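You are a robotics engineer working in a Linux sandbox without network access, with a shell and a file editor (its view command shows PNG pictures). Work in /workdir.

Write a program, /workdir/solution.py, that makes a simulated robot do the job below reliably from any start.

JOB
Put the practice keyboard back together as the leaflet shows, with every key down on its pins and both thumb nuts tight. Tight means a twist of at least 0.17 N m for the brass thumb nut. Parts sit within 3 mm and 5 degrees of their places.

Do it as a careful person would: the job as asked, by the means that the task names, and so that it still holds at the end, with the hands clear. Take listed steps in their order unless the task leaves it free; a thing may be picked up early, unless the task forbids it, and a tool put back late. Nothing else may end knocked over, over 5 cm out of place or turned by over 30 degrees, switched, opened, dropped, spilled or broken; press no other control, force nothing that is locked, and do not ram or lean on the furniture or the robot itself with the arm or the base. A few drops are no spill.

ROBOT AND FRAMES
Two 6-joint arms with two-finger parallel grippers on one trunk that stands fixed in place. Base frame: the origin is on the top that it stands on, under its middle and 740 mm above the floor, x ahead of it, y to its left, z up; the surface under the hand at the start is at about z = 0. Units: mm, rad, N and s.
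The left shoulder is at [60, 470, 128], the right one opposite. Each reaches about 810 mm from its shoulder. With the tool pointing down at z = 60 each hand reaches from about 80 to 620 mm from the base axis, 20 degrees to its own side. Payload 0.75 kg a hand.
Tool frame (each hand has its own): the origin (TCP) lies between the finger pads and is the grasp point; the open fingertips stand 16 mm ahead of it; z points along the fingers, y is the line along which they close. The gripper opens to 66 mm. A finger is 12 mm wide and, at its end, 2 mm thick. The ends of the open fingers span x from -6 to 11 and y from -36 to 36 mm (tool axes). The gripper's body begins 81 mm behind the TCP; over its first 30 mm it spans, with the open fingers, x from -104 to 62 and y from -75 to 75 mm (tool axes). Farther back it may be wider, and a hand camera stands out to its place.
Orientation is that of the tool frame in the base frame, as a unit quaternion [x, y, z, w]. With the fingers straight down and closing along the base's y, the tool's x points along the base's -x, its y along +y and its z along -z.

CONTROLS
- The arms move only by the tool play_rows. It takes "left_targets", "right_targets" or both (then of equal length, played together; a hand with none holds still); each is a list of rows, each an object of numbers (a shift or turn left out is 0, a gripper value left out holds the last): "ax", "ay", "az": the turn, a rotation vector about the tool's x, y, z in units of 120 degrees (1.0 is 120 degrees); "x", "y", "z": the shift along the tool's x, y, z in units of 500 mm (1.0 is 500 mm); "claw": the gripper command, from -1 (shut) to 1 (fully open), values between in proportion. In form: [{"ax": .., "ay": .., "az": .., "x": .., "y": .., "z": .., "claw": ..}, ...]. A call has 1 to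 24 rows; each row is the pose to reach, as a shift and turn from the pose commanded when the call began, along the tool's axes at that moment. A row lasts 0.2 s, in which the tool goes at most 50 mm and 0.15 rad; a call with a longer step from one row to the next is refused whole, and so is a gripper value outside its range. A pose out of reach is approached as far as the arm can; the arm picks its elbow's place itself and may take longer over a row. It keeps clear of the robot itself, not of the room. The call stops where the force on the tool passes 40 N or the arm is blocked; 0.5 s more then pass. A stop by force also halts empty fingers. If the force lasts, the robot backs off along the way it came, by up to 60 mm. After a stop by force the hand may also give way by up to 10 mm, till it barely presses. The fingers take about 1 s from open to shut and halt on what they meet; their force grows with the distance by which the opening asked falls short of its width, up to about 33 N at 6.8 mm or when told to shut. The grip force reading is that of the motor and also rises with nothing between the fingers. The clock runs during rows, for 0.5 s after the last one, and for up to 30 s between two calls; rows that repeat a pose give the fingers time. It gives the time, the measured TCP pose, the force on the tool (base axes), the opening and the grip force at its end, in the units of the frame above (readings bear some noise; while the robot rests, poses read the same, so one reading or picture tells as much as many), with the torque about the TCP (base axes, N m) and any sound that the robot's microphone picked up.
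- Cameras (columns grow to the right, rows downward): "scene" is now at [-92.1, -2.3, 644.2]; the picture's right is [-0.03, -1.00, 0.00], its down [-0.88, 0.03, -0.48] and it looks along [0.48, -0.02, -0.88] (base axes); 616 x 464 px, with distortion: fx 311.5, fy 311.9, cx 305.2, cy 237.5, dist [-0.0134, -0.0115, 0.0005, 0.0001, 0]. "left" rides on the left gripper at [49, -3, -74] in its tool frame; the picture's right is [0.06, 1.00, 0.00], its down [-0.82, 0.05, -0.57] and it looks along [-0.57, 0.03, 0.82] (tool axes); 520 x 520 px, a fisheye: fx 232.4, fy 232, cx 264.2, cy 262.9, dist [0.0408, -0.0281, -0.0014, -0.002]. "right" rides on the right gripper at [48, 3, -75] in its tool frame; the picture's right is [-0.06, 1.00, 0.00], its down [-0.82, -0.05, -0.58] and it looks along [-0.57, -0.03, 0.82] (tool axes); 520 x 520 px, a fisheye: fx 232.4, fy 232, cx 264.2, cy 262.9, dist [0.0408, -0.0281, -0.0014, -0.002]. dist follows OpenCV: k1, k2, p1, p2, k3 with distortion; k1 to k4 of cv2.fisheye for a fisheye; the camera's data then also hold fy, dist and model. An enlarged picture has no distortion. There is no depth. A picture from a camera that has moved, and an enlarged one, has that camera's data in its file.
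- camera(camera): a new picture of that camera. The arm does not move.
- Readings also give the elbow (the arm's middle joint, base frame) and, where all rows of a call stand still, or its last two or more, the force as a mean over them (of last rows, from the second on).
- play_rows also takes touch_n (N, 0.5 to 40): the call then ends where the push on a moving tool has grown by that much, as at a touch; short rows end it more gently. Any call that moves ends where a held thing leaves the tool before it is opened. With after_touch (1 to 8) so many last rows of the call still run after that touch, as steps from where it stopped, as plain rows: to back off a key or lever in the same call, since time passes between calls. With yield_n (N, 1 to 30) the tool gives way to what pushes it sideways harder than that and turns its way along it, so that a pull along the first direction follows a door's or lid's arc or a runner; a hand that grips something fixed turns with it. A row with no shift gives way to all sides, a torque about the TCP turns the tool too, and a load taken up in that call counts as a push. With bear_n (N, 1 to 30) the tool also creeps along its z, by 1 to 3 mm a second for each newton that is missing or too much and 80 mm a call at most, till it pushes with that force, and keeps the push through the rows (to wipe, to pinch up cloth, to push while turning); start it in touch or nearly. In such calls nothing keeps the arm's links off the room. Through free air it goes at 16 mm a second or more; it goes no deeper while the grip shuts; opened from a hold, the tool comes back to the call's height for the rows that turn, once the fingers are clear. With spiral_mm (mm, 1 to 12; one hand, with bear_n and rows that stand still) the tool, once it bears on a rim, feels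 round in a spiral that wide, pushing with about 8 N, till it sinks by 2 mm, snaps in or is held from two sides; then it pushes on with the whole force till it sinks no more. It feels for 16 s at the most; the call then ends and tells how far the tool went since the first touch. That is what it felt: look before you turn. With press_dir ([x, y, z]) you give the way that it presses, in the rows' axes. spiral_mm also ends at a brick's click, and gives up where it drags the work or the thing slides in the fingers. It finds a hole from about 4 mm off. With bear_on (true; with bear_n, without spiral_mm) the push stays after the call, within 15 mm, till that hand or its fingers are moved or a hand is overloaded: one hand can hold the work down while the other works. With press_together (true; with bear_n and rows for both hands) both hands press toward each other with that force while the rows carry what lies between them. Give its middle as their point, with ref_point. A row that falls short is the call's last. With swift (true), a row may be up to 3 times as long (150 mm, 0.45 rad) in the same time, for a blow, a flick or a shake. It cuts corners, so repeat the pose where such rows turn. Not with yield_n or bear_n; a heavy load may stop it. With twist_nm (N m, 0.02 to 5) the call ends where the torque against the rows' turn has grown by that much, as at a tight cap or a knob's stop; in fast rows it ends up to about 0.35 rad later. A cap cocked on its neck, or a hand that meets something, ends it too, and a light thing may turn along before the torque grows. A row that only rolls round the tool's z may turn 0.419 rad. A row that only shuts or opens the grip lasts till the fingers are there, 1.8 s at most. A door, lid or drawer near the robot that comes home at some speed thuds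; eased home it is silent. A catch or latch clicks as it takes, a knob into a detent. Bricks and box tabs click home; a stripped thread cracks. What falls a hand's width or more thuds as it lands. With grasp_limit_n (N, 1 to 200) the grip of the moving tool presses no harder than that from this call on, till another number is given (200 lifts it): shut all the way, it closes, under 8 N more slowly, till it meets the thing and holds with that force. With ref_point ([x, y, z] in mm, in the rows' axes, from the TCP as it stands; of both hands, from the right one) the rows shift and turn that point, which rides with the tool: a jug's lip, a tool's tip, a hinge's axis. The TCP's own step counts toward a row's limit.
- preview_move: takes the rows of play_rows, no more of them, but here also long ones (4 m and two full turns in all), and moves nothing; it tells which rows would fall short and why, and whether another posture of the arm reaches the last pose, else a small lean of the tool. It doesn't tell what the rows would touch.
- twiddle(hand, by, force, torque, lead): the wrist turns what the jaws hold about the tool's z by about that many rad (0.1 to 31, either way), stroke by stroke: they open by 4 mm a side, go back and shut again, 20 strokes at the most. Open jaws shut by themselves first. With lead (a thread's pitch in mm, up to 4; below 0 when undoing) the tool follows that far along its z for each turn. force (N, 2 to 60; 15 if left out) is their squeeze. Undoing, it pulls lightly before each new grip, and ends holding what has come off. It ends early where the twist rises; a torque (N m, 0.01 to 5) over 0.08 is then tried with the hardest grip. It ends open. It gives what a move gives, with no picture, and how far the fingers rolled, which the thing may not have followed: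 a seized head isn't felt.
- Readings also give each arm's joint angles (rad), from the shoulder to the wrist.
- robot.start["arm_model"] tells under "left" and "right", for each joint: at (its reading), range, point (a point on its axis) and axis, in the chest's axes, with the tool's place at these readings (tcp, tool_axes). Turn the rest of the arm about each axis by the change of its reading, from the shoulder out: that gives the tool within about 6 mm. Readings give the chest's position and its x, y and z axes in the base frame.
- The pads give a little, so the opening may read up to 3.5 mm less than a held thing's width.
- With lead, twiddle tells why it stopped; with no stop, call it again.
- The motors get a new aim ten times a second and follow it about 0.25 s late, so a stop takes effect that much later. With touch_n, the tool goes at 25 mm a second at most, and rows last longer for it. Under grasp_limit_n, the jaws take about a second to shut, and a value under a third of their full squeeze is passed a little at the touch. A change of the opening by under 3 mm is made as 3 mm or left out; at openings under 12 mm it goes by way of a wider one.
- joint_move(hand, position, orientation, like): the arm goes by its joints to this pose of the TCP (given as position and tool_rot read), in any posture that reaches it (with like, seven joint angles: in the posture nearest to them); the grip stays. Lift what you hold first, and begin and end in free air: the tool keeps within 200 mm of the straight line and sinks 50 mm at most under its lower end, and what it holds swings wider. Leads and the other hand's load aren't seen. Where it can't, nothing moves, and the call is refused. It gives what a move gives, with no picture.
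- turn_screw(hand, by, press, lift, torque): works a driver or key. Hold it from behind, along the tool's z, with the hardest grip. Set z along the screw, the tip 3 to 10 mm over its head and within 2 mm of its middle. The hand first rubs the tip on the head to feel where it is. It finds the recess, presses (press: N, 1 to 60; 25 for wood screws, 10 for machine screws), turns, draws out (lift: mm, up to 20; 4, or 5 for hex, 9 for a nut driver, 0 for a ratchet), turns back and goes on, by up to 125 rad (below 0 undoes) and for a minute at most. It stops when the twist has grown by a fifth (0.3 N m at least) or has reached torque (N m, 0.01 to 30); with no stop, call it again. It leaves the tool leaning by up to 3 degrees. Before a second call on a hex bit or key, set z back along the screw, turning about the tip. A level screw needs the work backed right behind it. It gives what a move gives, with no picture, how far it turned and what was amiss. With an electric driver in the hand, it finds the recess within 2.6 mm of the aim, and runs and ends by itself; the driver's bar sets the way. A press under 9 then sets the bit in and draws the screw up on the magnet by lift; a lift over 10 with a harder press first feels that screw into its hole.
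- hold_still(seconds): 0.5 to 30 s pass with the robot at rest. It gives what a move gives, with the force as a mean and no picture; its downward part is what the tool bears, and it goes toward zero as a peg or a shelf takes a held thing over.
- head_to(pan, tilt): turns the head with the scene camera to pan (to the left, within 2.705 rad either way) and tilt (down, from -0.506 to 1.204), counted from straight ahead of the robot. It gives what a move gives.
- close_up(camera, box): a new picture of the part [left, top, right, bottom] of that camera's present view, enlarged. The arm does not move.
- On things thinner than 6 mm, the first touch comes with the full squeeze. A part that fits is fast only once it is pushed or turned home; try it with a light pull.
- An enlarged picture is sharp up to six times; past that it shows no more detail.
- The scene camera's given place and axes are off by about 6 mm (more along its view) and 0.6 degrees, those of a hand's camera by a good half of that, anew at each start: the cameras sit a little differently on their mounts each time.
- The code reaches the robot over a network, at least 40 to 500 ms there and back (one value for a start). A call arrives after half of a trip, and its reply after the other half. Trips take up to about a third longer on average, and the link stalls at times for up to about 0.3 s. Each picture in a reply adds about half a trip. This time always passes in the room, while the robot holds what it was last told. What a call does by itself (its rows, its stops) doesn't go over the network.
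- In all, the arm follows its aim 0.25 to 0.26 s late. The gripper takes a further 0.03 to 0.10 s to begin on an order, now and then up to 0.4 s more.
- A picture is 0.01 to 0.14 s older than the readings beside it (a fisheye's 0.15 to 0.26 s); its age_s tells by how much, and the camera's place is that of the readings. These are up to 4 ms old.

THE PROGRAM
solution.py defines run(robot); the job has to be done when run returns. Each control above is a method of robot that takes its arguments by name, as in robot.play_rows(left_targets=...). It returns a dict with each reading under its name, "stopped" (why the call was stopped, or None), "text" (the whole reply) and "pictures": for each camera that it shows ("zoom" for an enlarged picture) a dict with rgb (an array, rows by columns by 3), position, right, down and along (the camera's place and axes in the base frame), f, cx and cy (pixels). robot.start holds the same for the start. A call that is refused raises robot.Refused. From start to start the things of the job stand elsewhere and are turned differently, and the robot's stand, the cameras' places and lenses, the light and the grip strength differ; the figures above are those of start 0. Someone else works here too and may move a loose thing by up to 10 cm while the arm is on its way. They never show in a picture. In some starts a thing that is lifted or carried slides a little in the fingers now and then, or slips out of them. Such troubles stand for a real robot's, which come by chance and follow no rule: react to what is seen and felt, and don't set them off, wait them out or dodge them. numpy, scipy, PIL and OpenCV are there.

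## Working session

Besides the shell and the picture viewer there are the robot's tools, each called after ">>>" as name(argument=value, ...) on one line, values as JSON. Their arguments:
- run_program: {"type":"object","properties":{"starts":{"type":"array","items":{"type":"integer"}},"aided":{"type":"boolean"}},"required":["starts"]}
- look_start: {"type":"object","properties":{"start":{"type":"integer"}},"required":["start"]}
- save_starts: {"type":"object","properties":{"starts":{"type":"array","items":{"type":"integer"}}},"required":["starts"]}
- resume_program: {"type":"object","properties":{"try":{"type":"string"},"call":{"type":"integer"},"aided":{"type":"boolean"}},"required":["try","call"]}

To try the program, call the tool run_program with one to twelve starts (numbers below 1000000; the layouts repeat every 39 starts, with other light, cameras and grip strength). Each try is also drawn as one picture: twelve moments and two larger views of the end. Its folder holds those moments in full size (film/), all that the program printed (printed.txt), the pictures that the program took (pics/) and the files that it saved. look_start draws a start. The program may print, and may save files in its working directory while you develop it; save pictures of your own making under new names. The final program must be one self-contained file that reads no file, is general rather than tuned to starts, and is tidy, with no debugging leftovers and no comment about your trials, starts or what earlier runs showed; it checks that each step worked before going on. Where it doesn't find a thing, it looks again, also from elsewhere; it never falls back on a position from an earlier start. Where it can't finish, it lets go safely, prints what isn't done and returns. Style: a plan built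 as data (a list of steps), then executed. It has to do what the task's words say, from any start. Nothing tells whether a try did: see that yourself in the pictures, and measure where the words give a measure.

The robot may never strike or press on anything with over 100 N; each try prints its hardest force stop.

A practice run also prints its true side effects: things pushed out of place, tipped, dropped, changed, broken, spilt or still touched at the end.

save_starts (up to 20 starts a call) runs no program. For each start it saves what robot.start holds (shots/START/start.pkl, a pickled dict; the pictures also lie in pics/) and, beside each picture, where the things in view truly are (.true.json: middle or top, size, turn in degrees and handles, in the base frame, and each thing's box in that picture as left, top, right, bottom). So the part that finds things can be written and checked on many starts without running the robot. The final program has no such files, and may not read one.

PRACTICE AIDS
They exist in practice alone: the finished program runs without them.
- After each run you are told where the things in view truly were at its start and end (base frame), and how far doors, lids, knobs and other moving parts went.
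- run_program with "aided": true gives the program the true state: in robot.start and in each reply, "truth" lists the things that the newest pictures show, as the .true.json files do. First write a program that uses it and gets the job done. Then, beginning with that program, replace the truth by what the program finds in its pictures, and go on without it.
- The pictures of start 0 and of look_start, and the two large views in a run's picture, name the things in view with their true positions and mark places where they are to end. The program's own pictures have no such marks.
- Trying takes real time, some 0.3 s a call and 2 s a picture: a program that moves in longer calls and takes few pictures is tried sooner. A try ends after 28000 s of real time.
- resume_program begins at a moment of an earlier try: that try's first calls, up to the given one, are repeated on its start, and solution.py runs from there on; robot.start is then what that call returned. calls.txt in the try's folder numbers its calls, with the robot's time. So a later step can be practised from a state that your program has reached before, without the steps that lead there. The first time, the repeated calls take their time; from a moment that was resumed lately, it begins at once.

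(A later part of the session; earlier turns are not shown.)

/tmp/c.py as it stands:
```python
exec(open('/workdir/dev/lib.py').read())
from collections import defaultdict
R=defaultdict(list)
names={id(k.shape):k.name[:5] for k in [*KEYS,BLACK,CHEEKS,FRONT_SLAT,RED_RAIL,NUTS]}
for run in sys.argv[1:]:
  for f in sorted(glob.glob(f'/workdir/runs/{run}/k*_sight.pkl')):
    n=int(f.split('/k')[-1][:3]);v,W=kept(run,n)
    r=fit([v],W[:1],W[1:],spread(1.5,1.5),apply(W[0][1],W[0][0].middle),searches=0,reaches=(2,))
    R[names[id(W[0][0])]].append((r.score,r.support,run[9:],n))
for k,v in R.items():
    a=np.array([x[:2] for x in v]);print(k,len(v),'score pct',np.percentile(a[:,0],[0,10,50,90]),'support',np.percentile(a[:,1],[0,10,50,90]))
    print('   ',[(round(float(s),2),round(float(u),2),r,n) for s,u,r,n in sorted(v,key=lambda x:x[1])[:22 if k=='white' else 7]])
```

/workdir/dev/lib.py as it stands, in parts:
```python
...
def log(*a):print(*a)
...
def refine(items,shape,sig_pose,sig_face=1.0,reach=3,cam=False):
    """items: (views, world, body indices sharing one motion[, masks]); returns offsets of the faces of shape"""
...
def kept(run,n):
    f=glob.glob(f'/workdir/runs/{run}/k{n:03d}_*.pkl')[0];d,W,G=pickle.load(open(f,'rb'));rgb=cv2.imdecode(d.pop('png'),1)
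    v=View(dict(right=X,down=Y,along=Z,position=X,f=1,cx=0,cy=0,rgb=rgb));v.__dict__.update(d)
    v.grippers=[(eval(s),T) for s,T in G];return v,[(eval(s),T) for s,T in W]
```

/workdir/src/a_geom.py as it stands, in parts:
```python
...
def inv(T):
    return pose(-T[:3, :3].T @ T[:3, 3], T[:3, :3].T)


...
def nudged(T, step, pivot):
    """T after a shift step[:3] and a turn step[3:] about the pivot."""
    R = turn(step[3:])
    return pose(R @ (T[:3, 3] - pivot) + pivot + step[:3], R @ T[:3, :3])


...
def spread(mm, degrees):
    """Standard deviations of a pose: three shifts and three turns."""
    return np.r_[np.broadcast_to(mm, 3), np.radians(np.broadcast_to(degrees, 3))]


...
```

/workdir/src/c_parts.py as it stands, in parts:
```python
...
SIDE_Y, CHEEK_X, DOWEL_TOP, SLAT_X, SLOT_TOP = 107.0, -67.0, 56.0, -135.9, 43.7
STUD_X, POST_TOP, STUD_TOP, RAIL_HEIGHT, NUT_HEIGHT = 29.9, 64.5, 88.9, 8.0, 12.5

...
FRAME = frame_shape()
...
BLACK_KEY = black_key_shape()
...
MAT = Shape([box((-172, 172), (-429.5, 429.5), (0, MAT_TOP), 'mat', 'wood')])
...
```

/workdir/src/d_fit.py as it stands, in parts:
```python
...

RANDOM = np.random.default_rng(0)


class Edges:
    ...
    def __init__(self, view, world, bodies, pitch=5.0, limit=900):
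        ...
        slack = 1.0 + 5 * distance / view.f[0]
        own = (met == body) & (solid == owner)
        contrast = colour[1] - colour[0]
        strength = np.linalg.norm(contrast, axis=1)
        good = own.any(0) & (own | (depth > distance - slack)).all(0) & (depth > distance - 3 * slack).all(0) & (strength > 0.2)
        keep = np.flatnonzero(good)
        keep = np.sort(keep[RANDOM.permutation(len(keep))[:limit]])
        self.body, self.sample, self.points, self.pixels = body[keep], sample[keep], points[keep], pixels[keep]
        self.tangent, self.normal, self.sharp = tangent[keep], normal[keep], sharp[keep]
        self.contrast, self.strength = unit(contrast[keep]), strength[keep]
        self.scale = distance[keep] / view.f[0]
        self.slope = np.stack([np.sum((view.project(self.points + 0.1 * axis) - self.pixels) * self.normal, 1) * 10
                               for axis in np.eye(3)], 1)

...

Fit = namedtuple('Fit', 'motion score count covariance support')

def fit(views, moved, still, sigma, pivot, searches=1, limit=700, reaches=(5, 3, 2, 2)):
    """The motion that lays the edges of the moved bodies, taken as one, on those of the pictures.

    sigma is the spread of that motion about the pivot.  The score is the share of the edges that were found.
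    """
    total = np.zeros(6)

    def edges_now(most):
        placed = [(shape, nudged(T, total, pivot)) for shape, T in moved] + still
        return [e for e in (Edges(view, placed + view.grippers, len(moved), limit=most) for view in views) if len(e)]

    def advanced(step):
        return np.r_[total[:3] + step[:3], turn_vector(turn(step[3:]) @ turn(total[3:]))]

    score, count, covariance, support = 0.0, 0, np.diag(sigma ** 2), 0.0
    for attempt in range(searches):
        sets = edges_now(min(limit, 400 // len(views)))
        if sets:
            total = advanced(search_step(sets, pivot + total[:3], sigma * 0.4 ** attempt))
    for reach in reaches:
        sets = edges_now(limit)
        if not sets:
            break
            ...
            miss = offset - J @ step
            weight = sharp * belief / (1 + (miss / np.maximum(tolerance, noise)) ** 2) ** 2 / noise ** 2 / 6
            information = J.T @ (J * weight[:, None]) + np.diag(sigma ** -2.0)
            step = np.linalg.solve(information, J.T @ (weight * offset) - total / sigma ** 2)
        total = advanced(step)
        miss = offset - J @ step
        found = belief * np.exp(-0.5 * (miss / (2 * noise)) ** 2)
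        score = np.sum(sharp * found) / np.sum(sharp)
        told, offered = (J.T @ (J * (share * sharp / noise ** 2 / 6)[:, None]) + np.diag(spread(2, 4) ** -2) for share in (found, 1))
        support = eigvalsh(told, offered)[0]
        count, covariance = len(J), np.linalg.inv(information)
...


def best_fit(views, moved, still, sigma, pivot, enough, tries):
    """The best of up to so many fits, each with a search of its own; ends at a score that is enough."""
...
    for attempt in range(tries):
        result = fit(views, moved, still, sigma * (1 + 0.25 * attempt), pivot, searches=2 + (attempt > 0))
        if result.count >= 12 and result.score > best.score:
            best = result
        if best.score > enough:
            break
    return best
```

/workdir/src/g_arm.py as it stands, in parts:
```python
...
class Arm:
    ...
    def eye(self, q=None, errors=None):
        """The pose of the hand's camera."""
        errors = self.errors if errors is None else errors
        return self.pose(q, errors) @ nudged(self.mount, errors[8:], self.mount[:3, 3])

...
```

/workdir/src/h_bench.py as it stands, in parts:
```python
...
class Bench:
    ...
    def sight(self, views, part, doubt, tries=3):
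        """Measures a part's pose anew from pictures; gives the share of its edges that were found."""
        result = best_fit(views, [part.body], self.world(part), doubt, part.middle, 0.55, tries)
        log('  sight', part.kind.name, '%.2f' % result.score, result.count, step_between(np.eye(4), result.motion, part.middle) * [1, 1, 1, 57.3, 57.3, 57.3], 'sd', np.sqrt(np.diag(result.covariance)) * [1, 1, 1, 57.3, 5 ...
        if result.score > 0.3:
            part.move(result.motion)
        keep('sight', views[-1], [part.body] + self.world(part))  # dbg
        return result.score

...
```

View /workdir/pics/tmp.png

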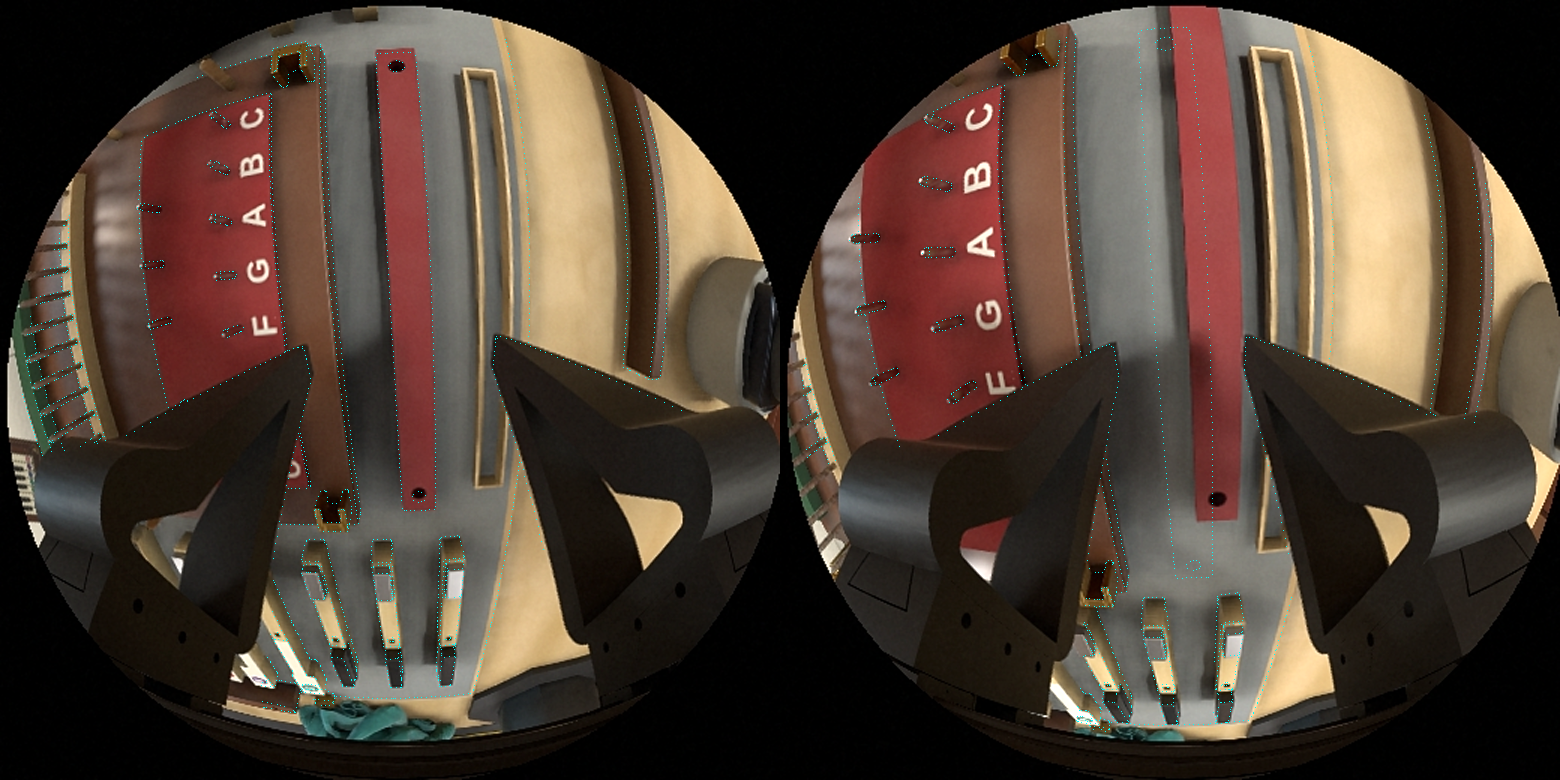

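```bash
cd /workdir && awk '/seating the white key F/{f++} f==1' runs/020_start35/log.txt | head -26 | cut -c1-170; awk '/seating the front slat/{f++} f==1' runs/020_start1/log.txt | grep -v -E "glide|\[k" | cut -c1-150 | head -40
```

```text
 529 == seating the white key F t 221.5 356.6
 529 route white key F 4.2 [('left', array([-40.,   0.,  14.]), array([ 0.3, -0. , -1. ]), 0)]
 529   travel right [ 280. -470.  280.] via 2 margin 2.0 q [-0.   -0.44  1.82  0.03  1.75  0.03]
 535   travel left [474. 287. 100.] via 2 margin 7.0 q [0.33 0.33 1.58 0.23 1.12 1.79]
 539   grip left 47.4 46.8 0.0 None
 540   sight white key F 0.87 205 [-0.61  0.9  -0.25 -0.21  0.25 -0.24] sd [0.19 0.21 0.9  0.83 1.47 0.09]
 540     [k044]
 541   grip left 30.4 30.7 0.1 None
 545   glide left None [-0.15  0.52  0.71 -0.04  0.08  0.21] [-1. -2.  0.  1.  2.  3.] F [1.7, 0.5, 2.4]
 546   glide left None [-0.49 -1.54 -0.77  0.19  0.3  -0.22] [ 4.  5. -6. -3.  6.  3.] F [-0.5, 0.4, 2.1]
 547   sight white key F 0.07 216 [-4.06  1.16  2.19  1.53  0.03  1.97] sd [0.77 1.56 1.8  1.14 1.45 0.57]
 547     [k045]
 549   glide left None [ 1.73  1.4   1.45  0.25 -0.01 -0.16] [ -3.   3. -11.  -5.   9.  -1.] F [0.1, -1.2, -3.3]
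 549 route white key F 4.2 [('left', array([-40.,   0.,  14.]), array([ 0.3, -0. , -1. ]), 0)]
 549   travel left [474. 288.  99.] via 0 margin 7.0 q [0.32 0.34 1.58 0.24 1.12 1.78]
 552   grip left 47.4 47.8 0.1 None
 553   sight white key F 0.28 205 [19.78  7.22  7.11  1.91  0.65  0.32] sd [0.49 1.76 2.83 2.16 3.45 0.33]
 553     [k046]
 557 found white key F 0.54 [419. 256.  20.] [-0.01 -0.01  1.  ]
 557     [k047]
 557 route white key F 4.2 [('left', array([-40.,   0.,  14.]), array([ 0.3, -0. , -1. ]), 0)]
 557   travel left [427. 301.  99.] via 0 margin 7.0 q [0.32 0.21 1.77 0.25 1.1  1.72]
 562   grip left 47.4 47.8 0.1 None
 563   sight white key F 0.82 202 [-0.   -0.04  1.69 -1.71  0.06  0.42] sd [0.24 0.22 1.19 1.04 1.79 0.13]
 563     [k048]
 564   grip left 30.4 30.7 0.1 None
1657 == seating the front slat t 1187.8 1220.4
1658 route front slat 4.9 [('left', array([ 0.,  0., 20.]), array([ 0.,  0., -1.]), 0)]
1658   travel right [ 280. -470.  280.] via 2 margin 2.0 q [-0.04 -0.41  1.8   0.02  1.78 -0.02]
1662   travel left [184.  86. 108.] via 2 margin 7.0 q [ 1.24  0.21  1.7   0.03  1.24 -0.31]
1666   grip left 43.0 43.5 0.0 None
1667   sight front slat 0.57 113 [-4.69 -1.27 -1.2   0.28 -0.25 -0.26] sd [0.47 1.36 1.75 1.71 1.98 0.15]
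1668   grip left 26.0 26.5 0.0 None
1672   sight front slat 0.54 110 [1.92 0.01 0.46 0.29 0.16 0.73] sd [0.34 1.72 1.3  0.84 1.21 0.15]
1680   grip left 0 6.9 27.2 None
1685   sight front slat 0.76 129 [ 0.18 -0.31 -0.75 -0.77  0.12 -0.49] sd [0.35 1.44 0.85 0.65 1.46 0.1 ]
1685 route front slat 3.8 [('left', array([ 0.,  0., 21.]), array([ 0., -0., -1.]), 0)]
1685   travel left [268.  84. 117.] via 2 margin 2.0 q [ 1.05  0.34  1.48  0.06  1.37 -0.5 ]
1688   frame 0.62 0.67 204 [-0.84  0.78 -0.89 -0.31 -0.03 -0.01]
1688   sight front slat 0.78 86 [-0.1  -0.18 -0.08 -0.19 -0.    0.07] sd [0.35 1.44 1.05 0.71 1.46 0.11]
1688  seen [ 0.05 -3.07 64.39  0.07 -3.08 61.72]
1690  at 45.8 [-0.15 -0.01 45.79  0.61 -0.01 45.57]
1692  at 39.8 [ 0.29  0.14 40.49  0.22  0.13 39.99]
1693   frame 0.62 0.73 180 [-0.2  -0.29 -0.03 -0.21  0.17 -0.24]
1693   sight front slat 0.67 91 [ 0.37 -0.04 -0.47 -0.27  0.15 -0.2 ] sd [0.35 1.44 1.01 0.69 1.46 0.1 ]
1693  seen [ 0.82 -0.22 39.86  0.63 -0.22 39.12]
1695  at 33.8 [-0.81  0.97 32.03 -1.53  0.96 33.2 ]
1696  at 27.8 [-0.88 -0.09 27.25 -1.17 -0.1  28.96]
1698  at 19.7 [ 0.46 -0.76 18.76  1.02 -0.76 19.14]
1700  at 17.7 [ 0.88 -0.25 17.89  0.71 -0.25 17.49]
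1701  at 26.7 [ 0.36  0.39 25.91  0.23  0.39 26.01]
1703  at 22.7 [-0.96  0.38 22.19 -0.72  0.38 22.06]
1705  at 19.7 [ 0.49 -0.02 19.85  0.25 -0.02 19.61]
1706  at 17.7 [ 0.58  0.08 17.46  0.06  0.08 17.04]
1710  at 11.2 [ 1.23 -0.85 14.23  0.77 -0.86 12.94]
1715  at 12.7 [ 1.08 -0.55 11.74  0.85 -0.55 11.32]
1716   frame 0.60 0.75 149 [ 0.09 -0.03  0.01  0.03  0.21 -0.04]
1716   sight front slat 0.52 32 [ 0.12 -0.5   0.94 -1.67  0.01  0.4 ] sd [0.44 1.45 1.3  0.87 1.46 0.22]
1716  seen [ 1.91 -1.43 15.29  0.12 -1.54  8.82]
1721  at 43.8 [ 0.17  0.29 43.94 -0.37  0.29 43.62]
1721 TROUBLE the front slat didn't find its guides
```

```bash
cd /workdir && awk '/seating the left cheek/{f++} /seating the front slat/{exit} f>=1' runs/020_start35/log.txt | grep -E " at | seen|SEATED|grip" | cut -c1-110;  awk '/seating the black key C/{f++} /seating the black key F/{exit} f>=1' runs/020_start35/log.txt | grep -E " at | seen|SEATED" | cut -c1-110
```

```text
1457   grip left 57.0 56.7 0.0 None
1459   grip left 40.0 39.8 0.1 None
1470   grip left 0 21.1 32.8 None
1484  seen [ 5.81 -0.68 60.39  5.8   0.3  60.88]
1486  at 45.8 [ 0.18  0.16 44.92  0.18  0.07 44.71]
1488  at 39.8 [ 0.34  0.34 39.22  0.34  0.48 39.04]
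1489  seen [ 1.01  0.43 40.04  1.01  0.64 40.18]
1491  at 32.0 [-1.39 -0.93 31.13 -1.39 -1.16 31.55]
1493  at 30.0 [-1.6  -0.63 30.09 -1.6  -0.56 29.94]
1495  at 39.0 [ 0.5   0.72 38.65  0.5   0.48 38.88]
1497  at 35.0 [ 0.37 -0.29 33.76  0.37  0.02 33.9 ]
1499  at 32.0 [-0.01 -0.77 31.39 -0.01 -0.72 31.47]
1501  at 30.0 [-0.01 -0.79 30.92 -0.01 -0.88 30.99]
1502  at 39.0 [-0.33  0.25 38.65 -0.33  0.11 38.55]
1504  at 35.0 [-0.51  0.48 35.11 -0.51  0.3  35.16]
1505  at 32.0 [-1.07  0.14 31.   -1.07  0.31 30.85]
1506  at 30.0 [-0.34  0.68 29.77 -0.34  0.73 29.8 ]
1509  at 23.5 [ 1.   -0.23 24.84  1.   -0.09 25.08]
1510  seen [-0.13 -0.08 25.18 -0.13  0.03 24.76]
1516  at 16.2 [ 0.25 -0.29 16.77  0.24  0.01 16.74]
1520  at 7.8 [-1.08  0.13  8.38 -1.08  0.21  8.09]
1525  at 6.0 [ 0.48 -0.03  7.29  0.48 -0.11  7.5 ]
1530  at 6.0 [-0.84 -0.25  3.65 -0.84 -0.08  3.46]
1532  seen [-0.07 -0.42  3.19 -0.07 -0.4   3.29]
1538   grip left 28.0 27.6 0.1 None
1544   grip left 50 49.9 0.0 None
1545  SEATED left cheek 0.70 [ 0.08 -0.52 -1.62  0.07 -0.69 -0.56]
1554   grip right 57.0 56.7 0.0 None
1557   grip right 40.0 39.8 0.1 None
1568   grip right 0 21.1 33.3 None
1583  seen [ 0.42  2.8  60.26  0.41  1.64 60.07]
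1586  at 45.8 [ 0.11  0.14 43.14  0.11  0.2  43.12]
1587  at 39.8 [ 0.07  1.19 41.86  0.07  1.17 41.91]
1588  seen [ 0.    1.06 42.18  0.    1.03 42.33]
1590  at 32.0 [-0.38 -0.43 31.89 -0.38 -0.21 32.21]
1592  at 30.0 [ 1.05 -0.05 30.72  1.05 -0.14 30.66]
1594  at 39.0 [ 0.26 -0.64 38.18  0.26 -0.82 37.9 ]
1595  at 35.0 [-0.37  0.89 36.43 -0.37  0.98 36.52]
1597  at 32.0 [ 0.98 -0.61 31.69  0.98 -0.57 31.37]
1598  at 30.0 [ 0.45  0.15 29.49  0.45  0.08 29.47]
1602  at 23.5 [ 0.01  1.21 24.15  0.01  1.02 24.26]
1604  seen [ 0.22  1.39 24.31  0.22  1.33 24.33]
1607  at 15.3 [ 0.13  0.93 17.    0.13  0.87 17.12]
1609  at 8.1 [-0.07  0.4   8.53 -0.07  0.4   8.56]
1612  at 5.5 [0.5  0.68 5.95 0.5  0.73 6.06]
1613  seen [1.89 1.03 6.93 1.88 1.07 8.53]
1617   grip right 28.0 28.1 0.1 None
1621   grip right 50 49.9 0.1 None
1622  SEATED right cheek 0.61 [-0.09 -0.8   1.75 -0.09 -0.8   2.04]
1071  seen [ 6.97  1.33 68.6   7.01 -0.26 66.97]
1074  at 50.7 [ 0.93  1.4  52.72  0.93  1.39 52.34]
1076  at 44.7 [-0.96  1.21 43.98 -0.96  0.82 44.01]
1077  seen [-0.9   1.21 44.24 -0.9   0.83 44.42]
1079  at 41.7 [ 0.89 -0.32 41.98  0.89  0.01 41.7 ]
1081  at 39.7 [-0.3   0.62 41.63 -0.3   0.52 41.66]
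1083  at 33.2 [-0.51 -0.41 32.41 -0.51 -0.13 32.62]
1084  seen [-0.72 -0.27 32.41 -0.72 -0.05 32.54]
1086  at 23.5 [-0.01 -0.17 24.02 -0.01 -0.4  24.17]
1090  at 15.2 [-0.37 -0.47 15.6  -0.37 -0.4  15.67]
1094  at 6.7 [ 1.07 -0.31  7.3   1.07 -0.39  7.26]
1096  at 0.0 [ 1.03 -0.09  1.62  1.03 -0.14  1.38]
1098  at 0.0 [ 1.08 -0.31  1.34  1.08 -0.32  1.06]
1100  at 0.0 [ 0.83 -0.37  0.7   0.83 -0.44  0.5 ]
1101  seen [ 0.77 -0.25  1.03  0.77 -0.27  0.92]
1107  SEATED black key C sharp 0.66 [ 0.44  0.09 -0.77  0.45  1.04 -0.53]
1150  seen [ 3.85  0.62 68.88  3.87 -0.7  67.88]
1152  at 50.7 [-0.1  -0.06 50.13 -0.1  -0.49 50.  ]
1154  at 44.7 [-0.3  -0.55 46.6  -0.3  -0.54 46.52]
1155  seen [-0.24 -1.03 47.22 -0.24 -0.94 47.34]
1157  at 41.7 [ 0.54 -0.87 42.32  0.54 -0.81 42.27]
1158  at 39.7 [-0.12 -0.36 38.75 -0.12 -0.25 38.79]
1160  at 33.2 [-0.63  0.95 31.66 -0.63  0.63 31.85]
1162  seen [-0.51  0.57 30.96 -0.51  0.22 30.49]
1168  at 22.0 [-1.29  0.49 22.01 -1.29  0.65 22.28]
1172  at 13.3 [-0.86 -0.12 13.85 -0.86  0.1  14.05]
1174  at 5.0 [-1.11  0.09  5.73 -1.11  0.3   5.96]
1177  at 0.0 [-0.47  0.01 -0.58 -0.46  0.17 -0.29]
1178  seen [-0.34  0.09  0.41 -0.34 -0.13  0.71]
1188  SEATED black key D sharp 0.59 [-0.2   1.05  1.93 -0.19  2.37  1.81]
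```

```bash
cd /workdir && python - <<'EOF'
s=open('src/d_fit.py').read()
s=s.replace('''        self.tangent, self.normal, self.sharp = tangent[keep], normal[keep], sharp[keep]
''','''        sharp = sharp * np.where(colour.max((0, 2)) < DARK, 0.1, 1)
        self.tangent, self.normal, self.sharp = tangent[keep], normal[keep], sharp[keep]
''').replace("RANDOM = np.random.default_rng(0)\n","RANDOM = np.random.default_rng(0)\nDARK = np.log(70)\n")
s=s.replace("Fit = namedtuple('Fit', 'motion score count covariance support')","Fit = namedtuple('Fit', 'motion score count')")
s=s.replace("score, count, covariance, support = 0.0, 0, np.diag(sigma ** 2), 0.0","score, count = 0.0, 0")
s=s.replace('''    sigma is the spread of that motion about the pivot.  The score is the share of the edges that were found.
''','''    sigma is the spread of that motion about the pivot.  The score is the share of the edges that were found; that of
    a single part is low as well if those edges leave it free to slide or turn some way.
''')
s=s.replace('''        told, offered = (J.T @ (J * (share * sharp / noise ** 2 / 6)[:, None]) + np.diag(spread(2, 4) ** -2) for share in (found, 1))
        support = eigvalsh(told, offered)[0]
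        count, covariance = len(J), np.linalg.inv(information)
    return Fit(nudged(np.eye(4), total, pivot), score, count, covariance, support)
''','''        if len(moved) == 1 and moved[0][0] not in (FRAME, MAT):
            told, offered = (J.T @ (J * (share * sharp / noise ** 2 / 6)[:, None]) + np.diag(spread(2, 4) ** -2) for share in (found, 1))
            score = min(score, 0.12 + 2.5 * eigvalsh(told, offered)[0])
        count = len(J)
    return Fit(nudged(np.eye(4), total, pivot), score, count)
''').replace("best = Fit(np.eye(4), 0.0, 0, np.diag(sigma ** 2), 0.0)","best = Fit(np.eye(4), 0.0, 0)")
open('src/d_fit.py','w').write(s)
s=open('src/c_parts.py').read()
s=s.replace("29.9, 64.5, 88.9, 8.0, 12.5","29.9, 64.5, 88.9, 12.0, 12.5")
open('src/c_parts.py','w').write(s)
s=open('src/h_bench.py').read()
s=s.replace(", 'sd', np.sqrt(np.diag(result.covariance)) * [1, 1, 1, 57.3, 57.3, 57.3])",")")
open('src/h_bench.py','w').write(s)
EOF
sed -i 's/r.score,r.support/r.score,r.score/' /tmp/c.py; sed -i 's/22 if k==.white. else 7/22 if k=="white" else 9/; s/(round(float(s),2),round(float(u),2),r,n)/(round(float(s),2),r,n)/' /tmp/c.py; python /tmp/c.py 020_start12 020_start35 020_start1
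cat > /tmp/d.py <<'EOF'
exec(open('/workdir/dev/lib.py').read())
items=[]
for run in ('020_start35','020_start1'):
  for f in sorted(glob.glob(f'/workdir/runs/{run}/k*_sight.pkl')):
    v,W=kept(run,int(f.split('/k')[-1][:3]))
    if W[0][0] is BLACK_KEY: items.append(([v],W,[0]))
refine(items,BLACK_KEY,spread(1.5,1.5))
EOF
python /tmp/d.py
```

```text
white 172 score pct [0.01 0.28 0.88 0.94] support [0.01 0.28 0.88 0.94]
    [(0.01, '35', 46), (0.02, '35', 45), (0.16, '12', 46), (0.16, '12', 51), (0.18, '12', 48), (0.18, '12', 50), (0.18, '12', 40), (0.21, '12', 43), (0.21, '12', 42), (0.21, '12', 52), (0.22, '12', 37), (0.22, '12', 38), (0.22, '12', 41), (0.22, '12', 49), (0.22, '12', 47), (0.24, '12', 45), (0.24, '12', 44), (0.25, '12', 39), (0.49, '35', 73), (0.57, '35', 72), (0.59, '1', 28), (0.62, '1', 39)]
black 80 score pct [0.19 0.26 0.54 0.82] support [0.19 0.26 0.54 0.82]
    [(0.19, '35', 106), (0.19, '35', 98), (0.21, '35', 96), (0.22, '35', 105), (0.23, '1', 94), (0.25, '1', 96), (0.25, '1', 95), (0.25, '35', 122), (0.26, '35', 118)]
cheek 38 score pct [0.56 0.64 0.81 0.92] support [0.56 0.64 0.81 0.92]
    [(0.56, '1', 140), (0.62, '35', 146), (0.63, '1', 134), (0.64, '1', 131), (0.64, '1', 130), (0.68, '1', 133), (0.7, '35', 134), (0.74, '1', 135), (0.74, '35', 135)]
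front 19 score pct [0.5  0.54 0.69 0.82] support [0.5  0.54 0.69 0.82]
    [(0.5, '1', 157), (0.5, '1', 162), (0.55, '1', 153), (0.55, '1', 152), (0.56, '1', 161), (0.57, '1', 160), (0.6, '1', 159), (0.66, '1', 158), (0.66, '1', 156)]
red r 39 score pct [0.16 0.18 0.48 0.69] support [0.16 0.18 0.48 0.69]
    [(0.16, '35', 175), (0.16, '35', 174), (0.18, '35', 168), (0.18, '35', 170), (0.18, '35', 173), (0.18, '1', 164), (0.19, '1', 180), (0.19, '35', 171), (0.21, '35', 172)]
0 wood [-12.02  91.63  -6.23   6.11   0.    20.54] d [ 0.02 -0.37  0.03 -0.09  0.    0.54] sd [0.17 0.68 0.15 0.15 1.   0.39]
1 hole [-2.92  3.01 -2.21  2.1  20.   20.32] d [-0.13 -0.04 -0.01 -0.12  0.    0.3 ] sd [0.17 0.17 0.15 0.15 1.   0.32]
2 hole [-3.05  3.05 -2.22  2.22 -0.02  0.  ] d [0. 0. 0. 0. 0. 0.] sd [1. 1. 1. 1. 1. 1.]
3 lead [62.08 89.18 -4.78  5.02 18.64 26.99] d [ 0.22 -0.52 -0.07  0.17  1.36  0.39] sd [0.31 0.58 0.18 0.18 0.44 0.41]
4 wood [-77.57 -12.    -6.2    5.84   0.03  10.8 ] d [-0.43  0.    0.   -0.36 -0.03  0.  ] sd [0.42 1.   0.66 0.52 0.99 1.  ]
5 ebony [-77.77 -11.83  -6.11   6.22  11.15  21.63] d [-0.23  0.17 -0.09  0.02 -0.35  0.13] sd [0.25 0.17 0.16 0.15 0.95 0.37]
6 ebony [-76.07 -13.07  -5.14   5.07  18.8   31.43] d [ 0.07 -0.07  0.14  0.07  2.7   0.43] sd [0.29 0.17 0.16 0.16 0.42 0.31]
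```

```bash
cd /workdir; ls; wc -l src/* dev/*; cat build.sh
```

```text
build.sh
dev
listodd.py
mont.py
pics
runs
shots
show.py
solution.py
src
start0
   161 src/a_geom.py
   181 src/b_shape.py
   125 src/c_parts.py
    48 src/cg_grip.py
   162 src/d_fit.py
    79 src/e_kin.py
   194 src/f_find.py
   141 src/g_arm.py
   167 src/h_bench.py
   169 src/i_route.py
   154 src/j_skills.py
   126 src/jk_seat.py
    29 src/k_plan.py
    74 dev/ba.py
    27 dev/ba2.py
    35 dev/ba3.py
    20 dev/ba4.py
    76 dev/base.py
    22 dev/cal1.py
    23 dev/cal2.py
    50 dev/debug.py
    10 dev/e1.py
    22 dev/e2.py
    43 dev/e3.py
    21 dev/grid.py
    90 dev/lib.py
    72 dev/pm.py
     7 dev/t1.py
    17 dev/tv.py
    34 dev/x0.py
    20 dev/x1.py
    16 dev/x2.py
    30 dev/x3.py
    23 dev/x4.py
    13 dev/x5.py
    17 dev/x6.py
    27 dev/x7.py
    16 dev/x8.py
  2541 total
#!/bin/bash
# build.sh final | build.sh [extra dev file | python statement]
cd /workdir
if [ "$1" = final ]; then cat src/*.py | grep -v '# dbg$' | sed 's/  # fin$//' > solution.py
else (cat src/*.py | grep -v '# fin$'; cat dev/debug.py; for a in "$@"; do if [ -f "$a" ]; then cat "$a"; else echo "$a"; fi; done) > solution.py; fi
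python -c "import ast;ast.parse(open('solution.py').read())" && wc -l solution.py
```

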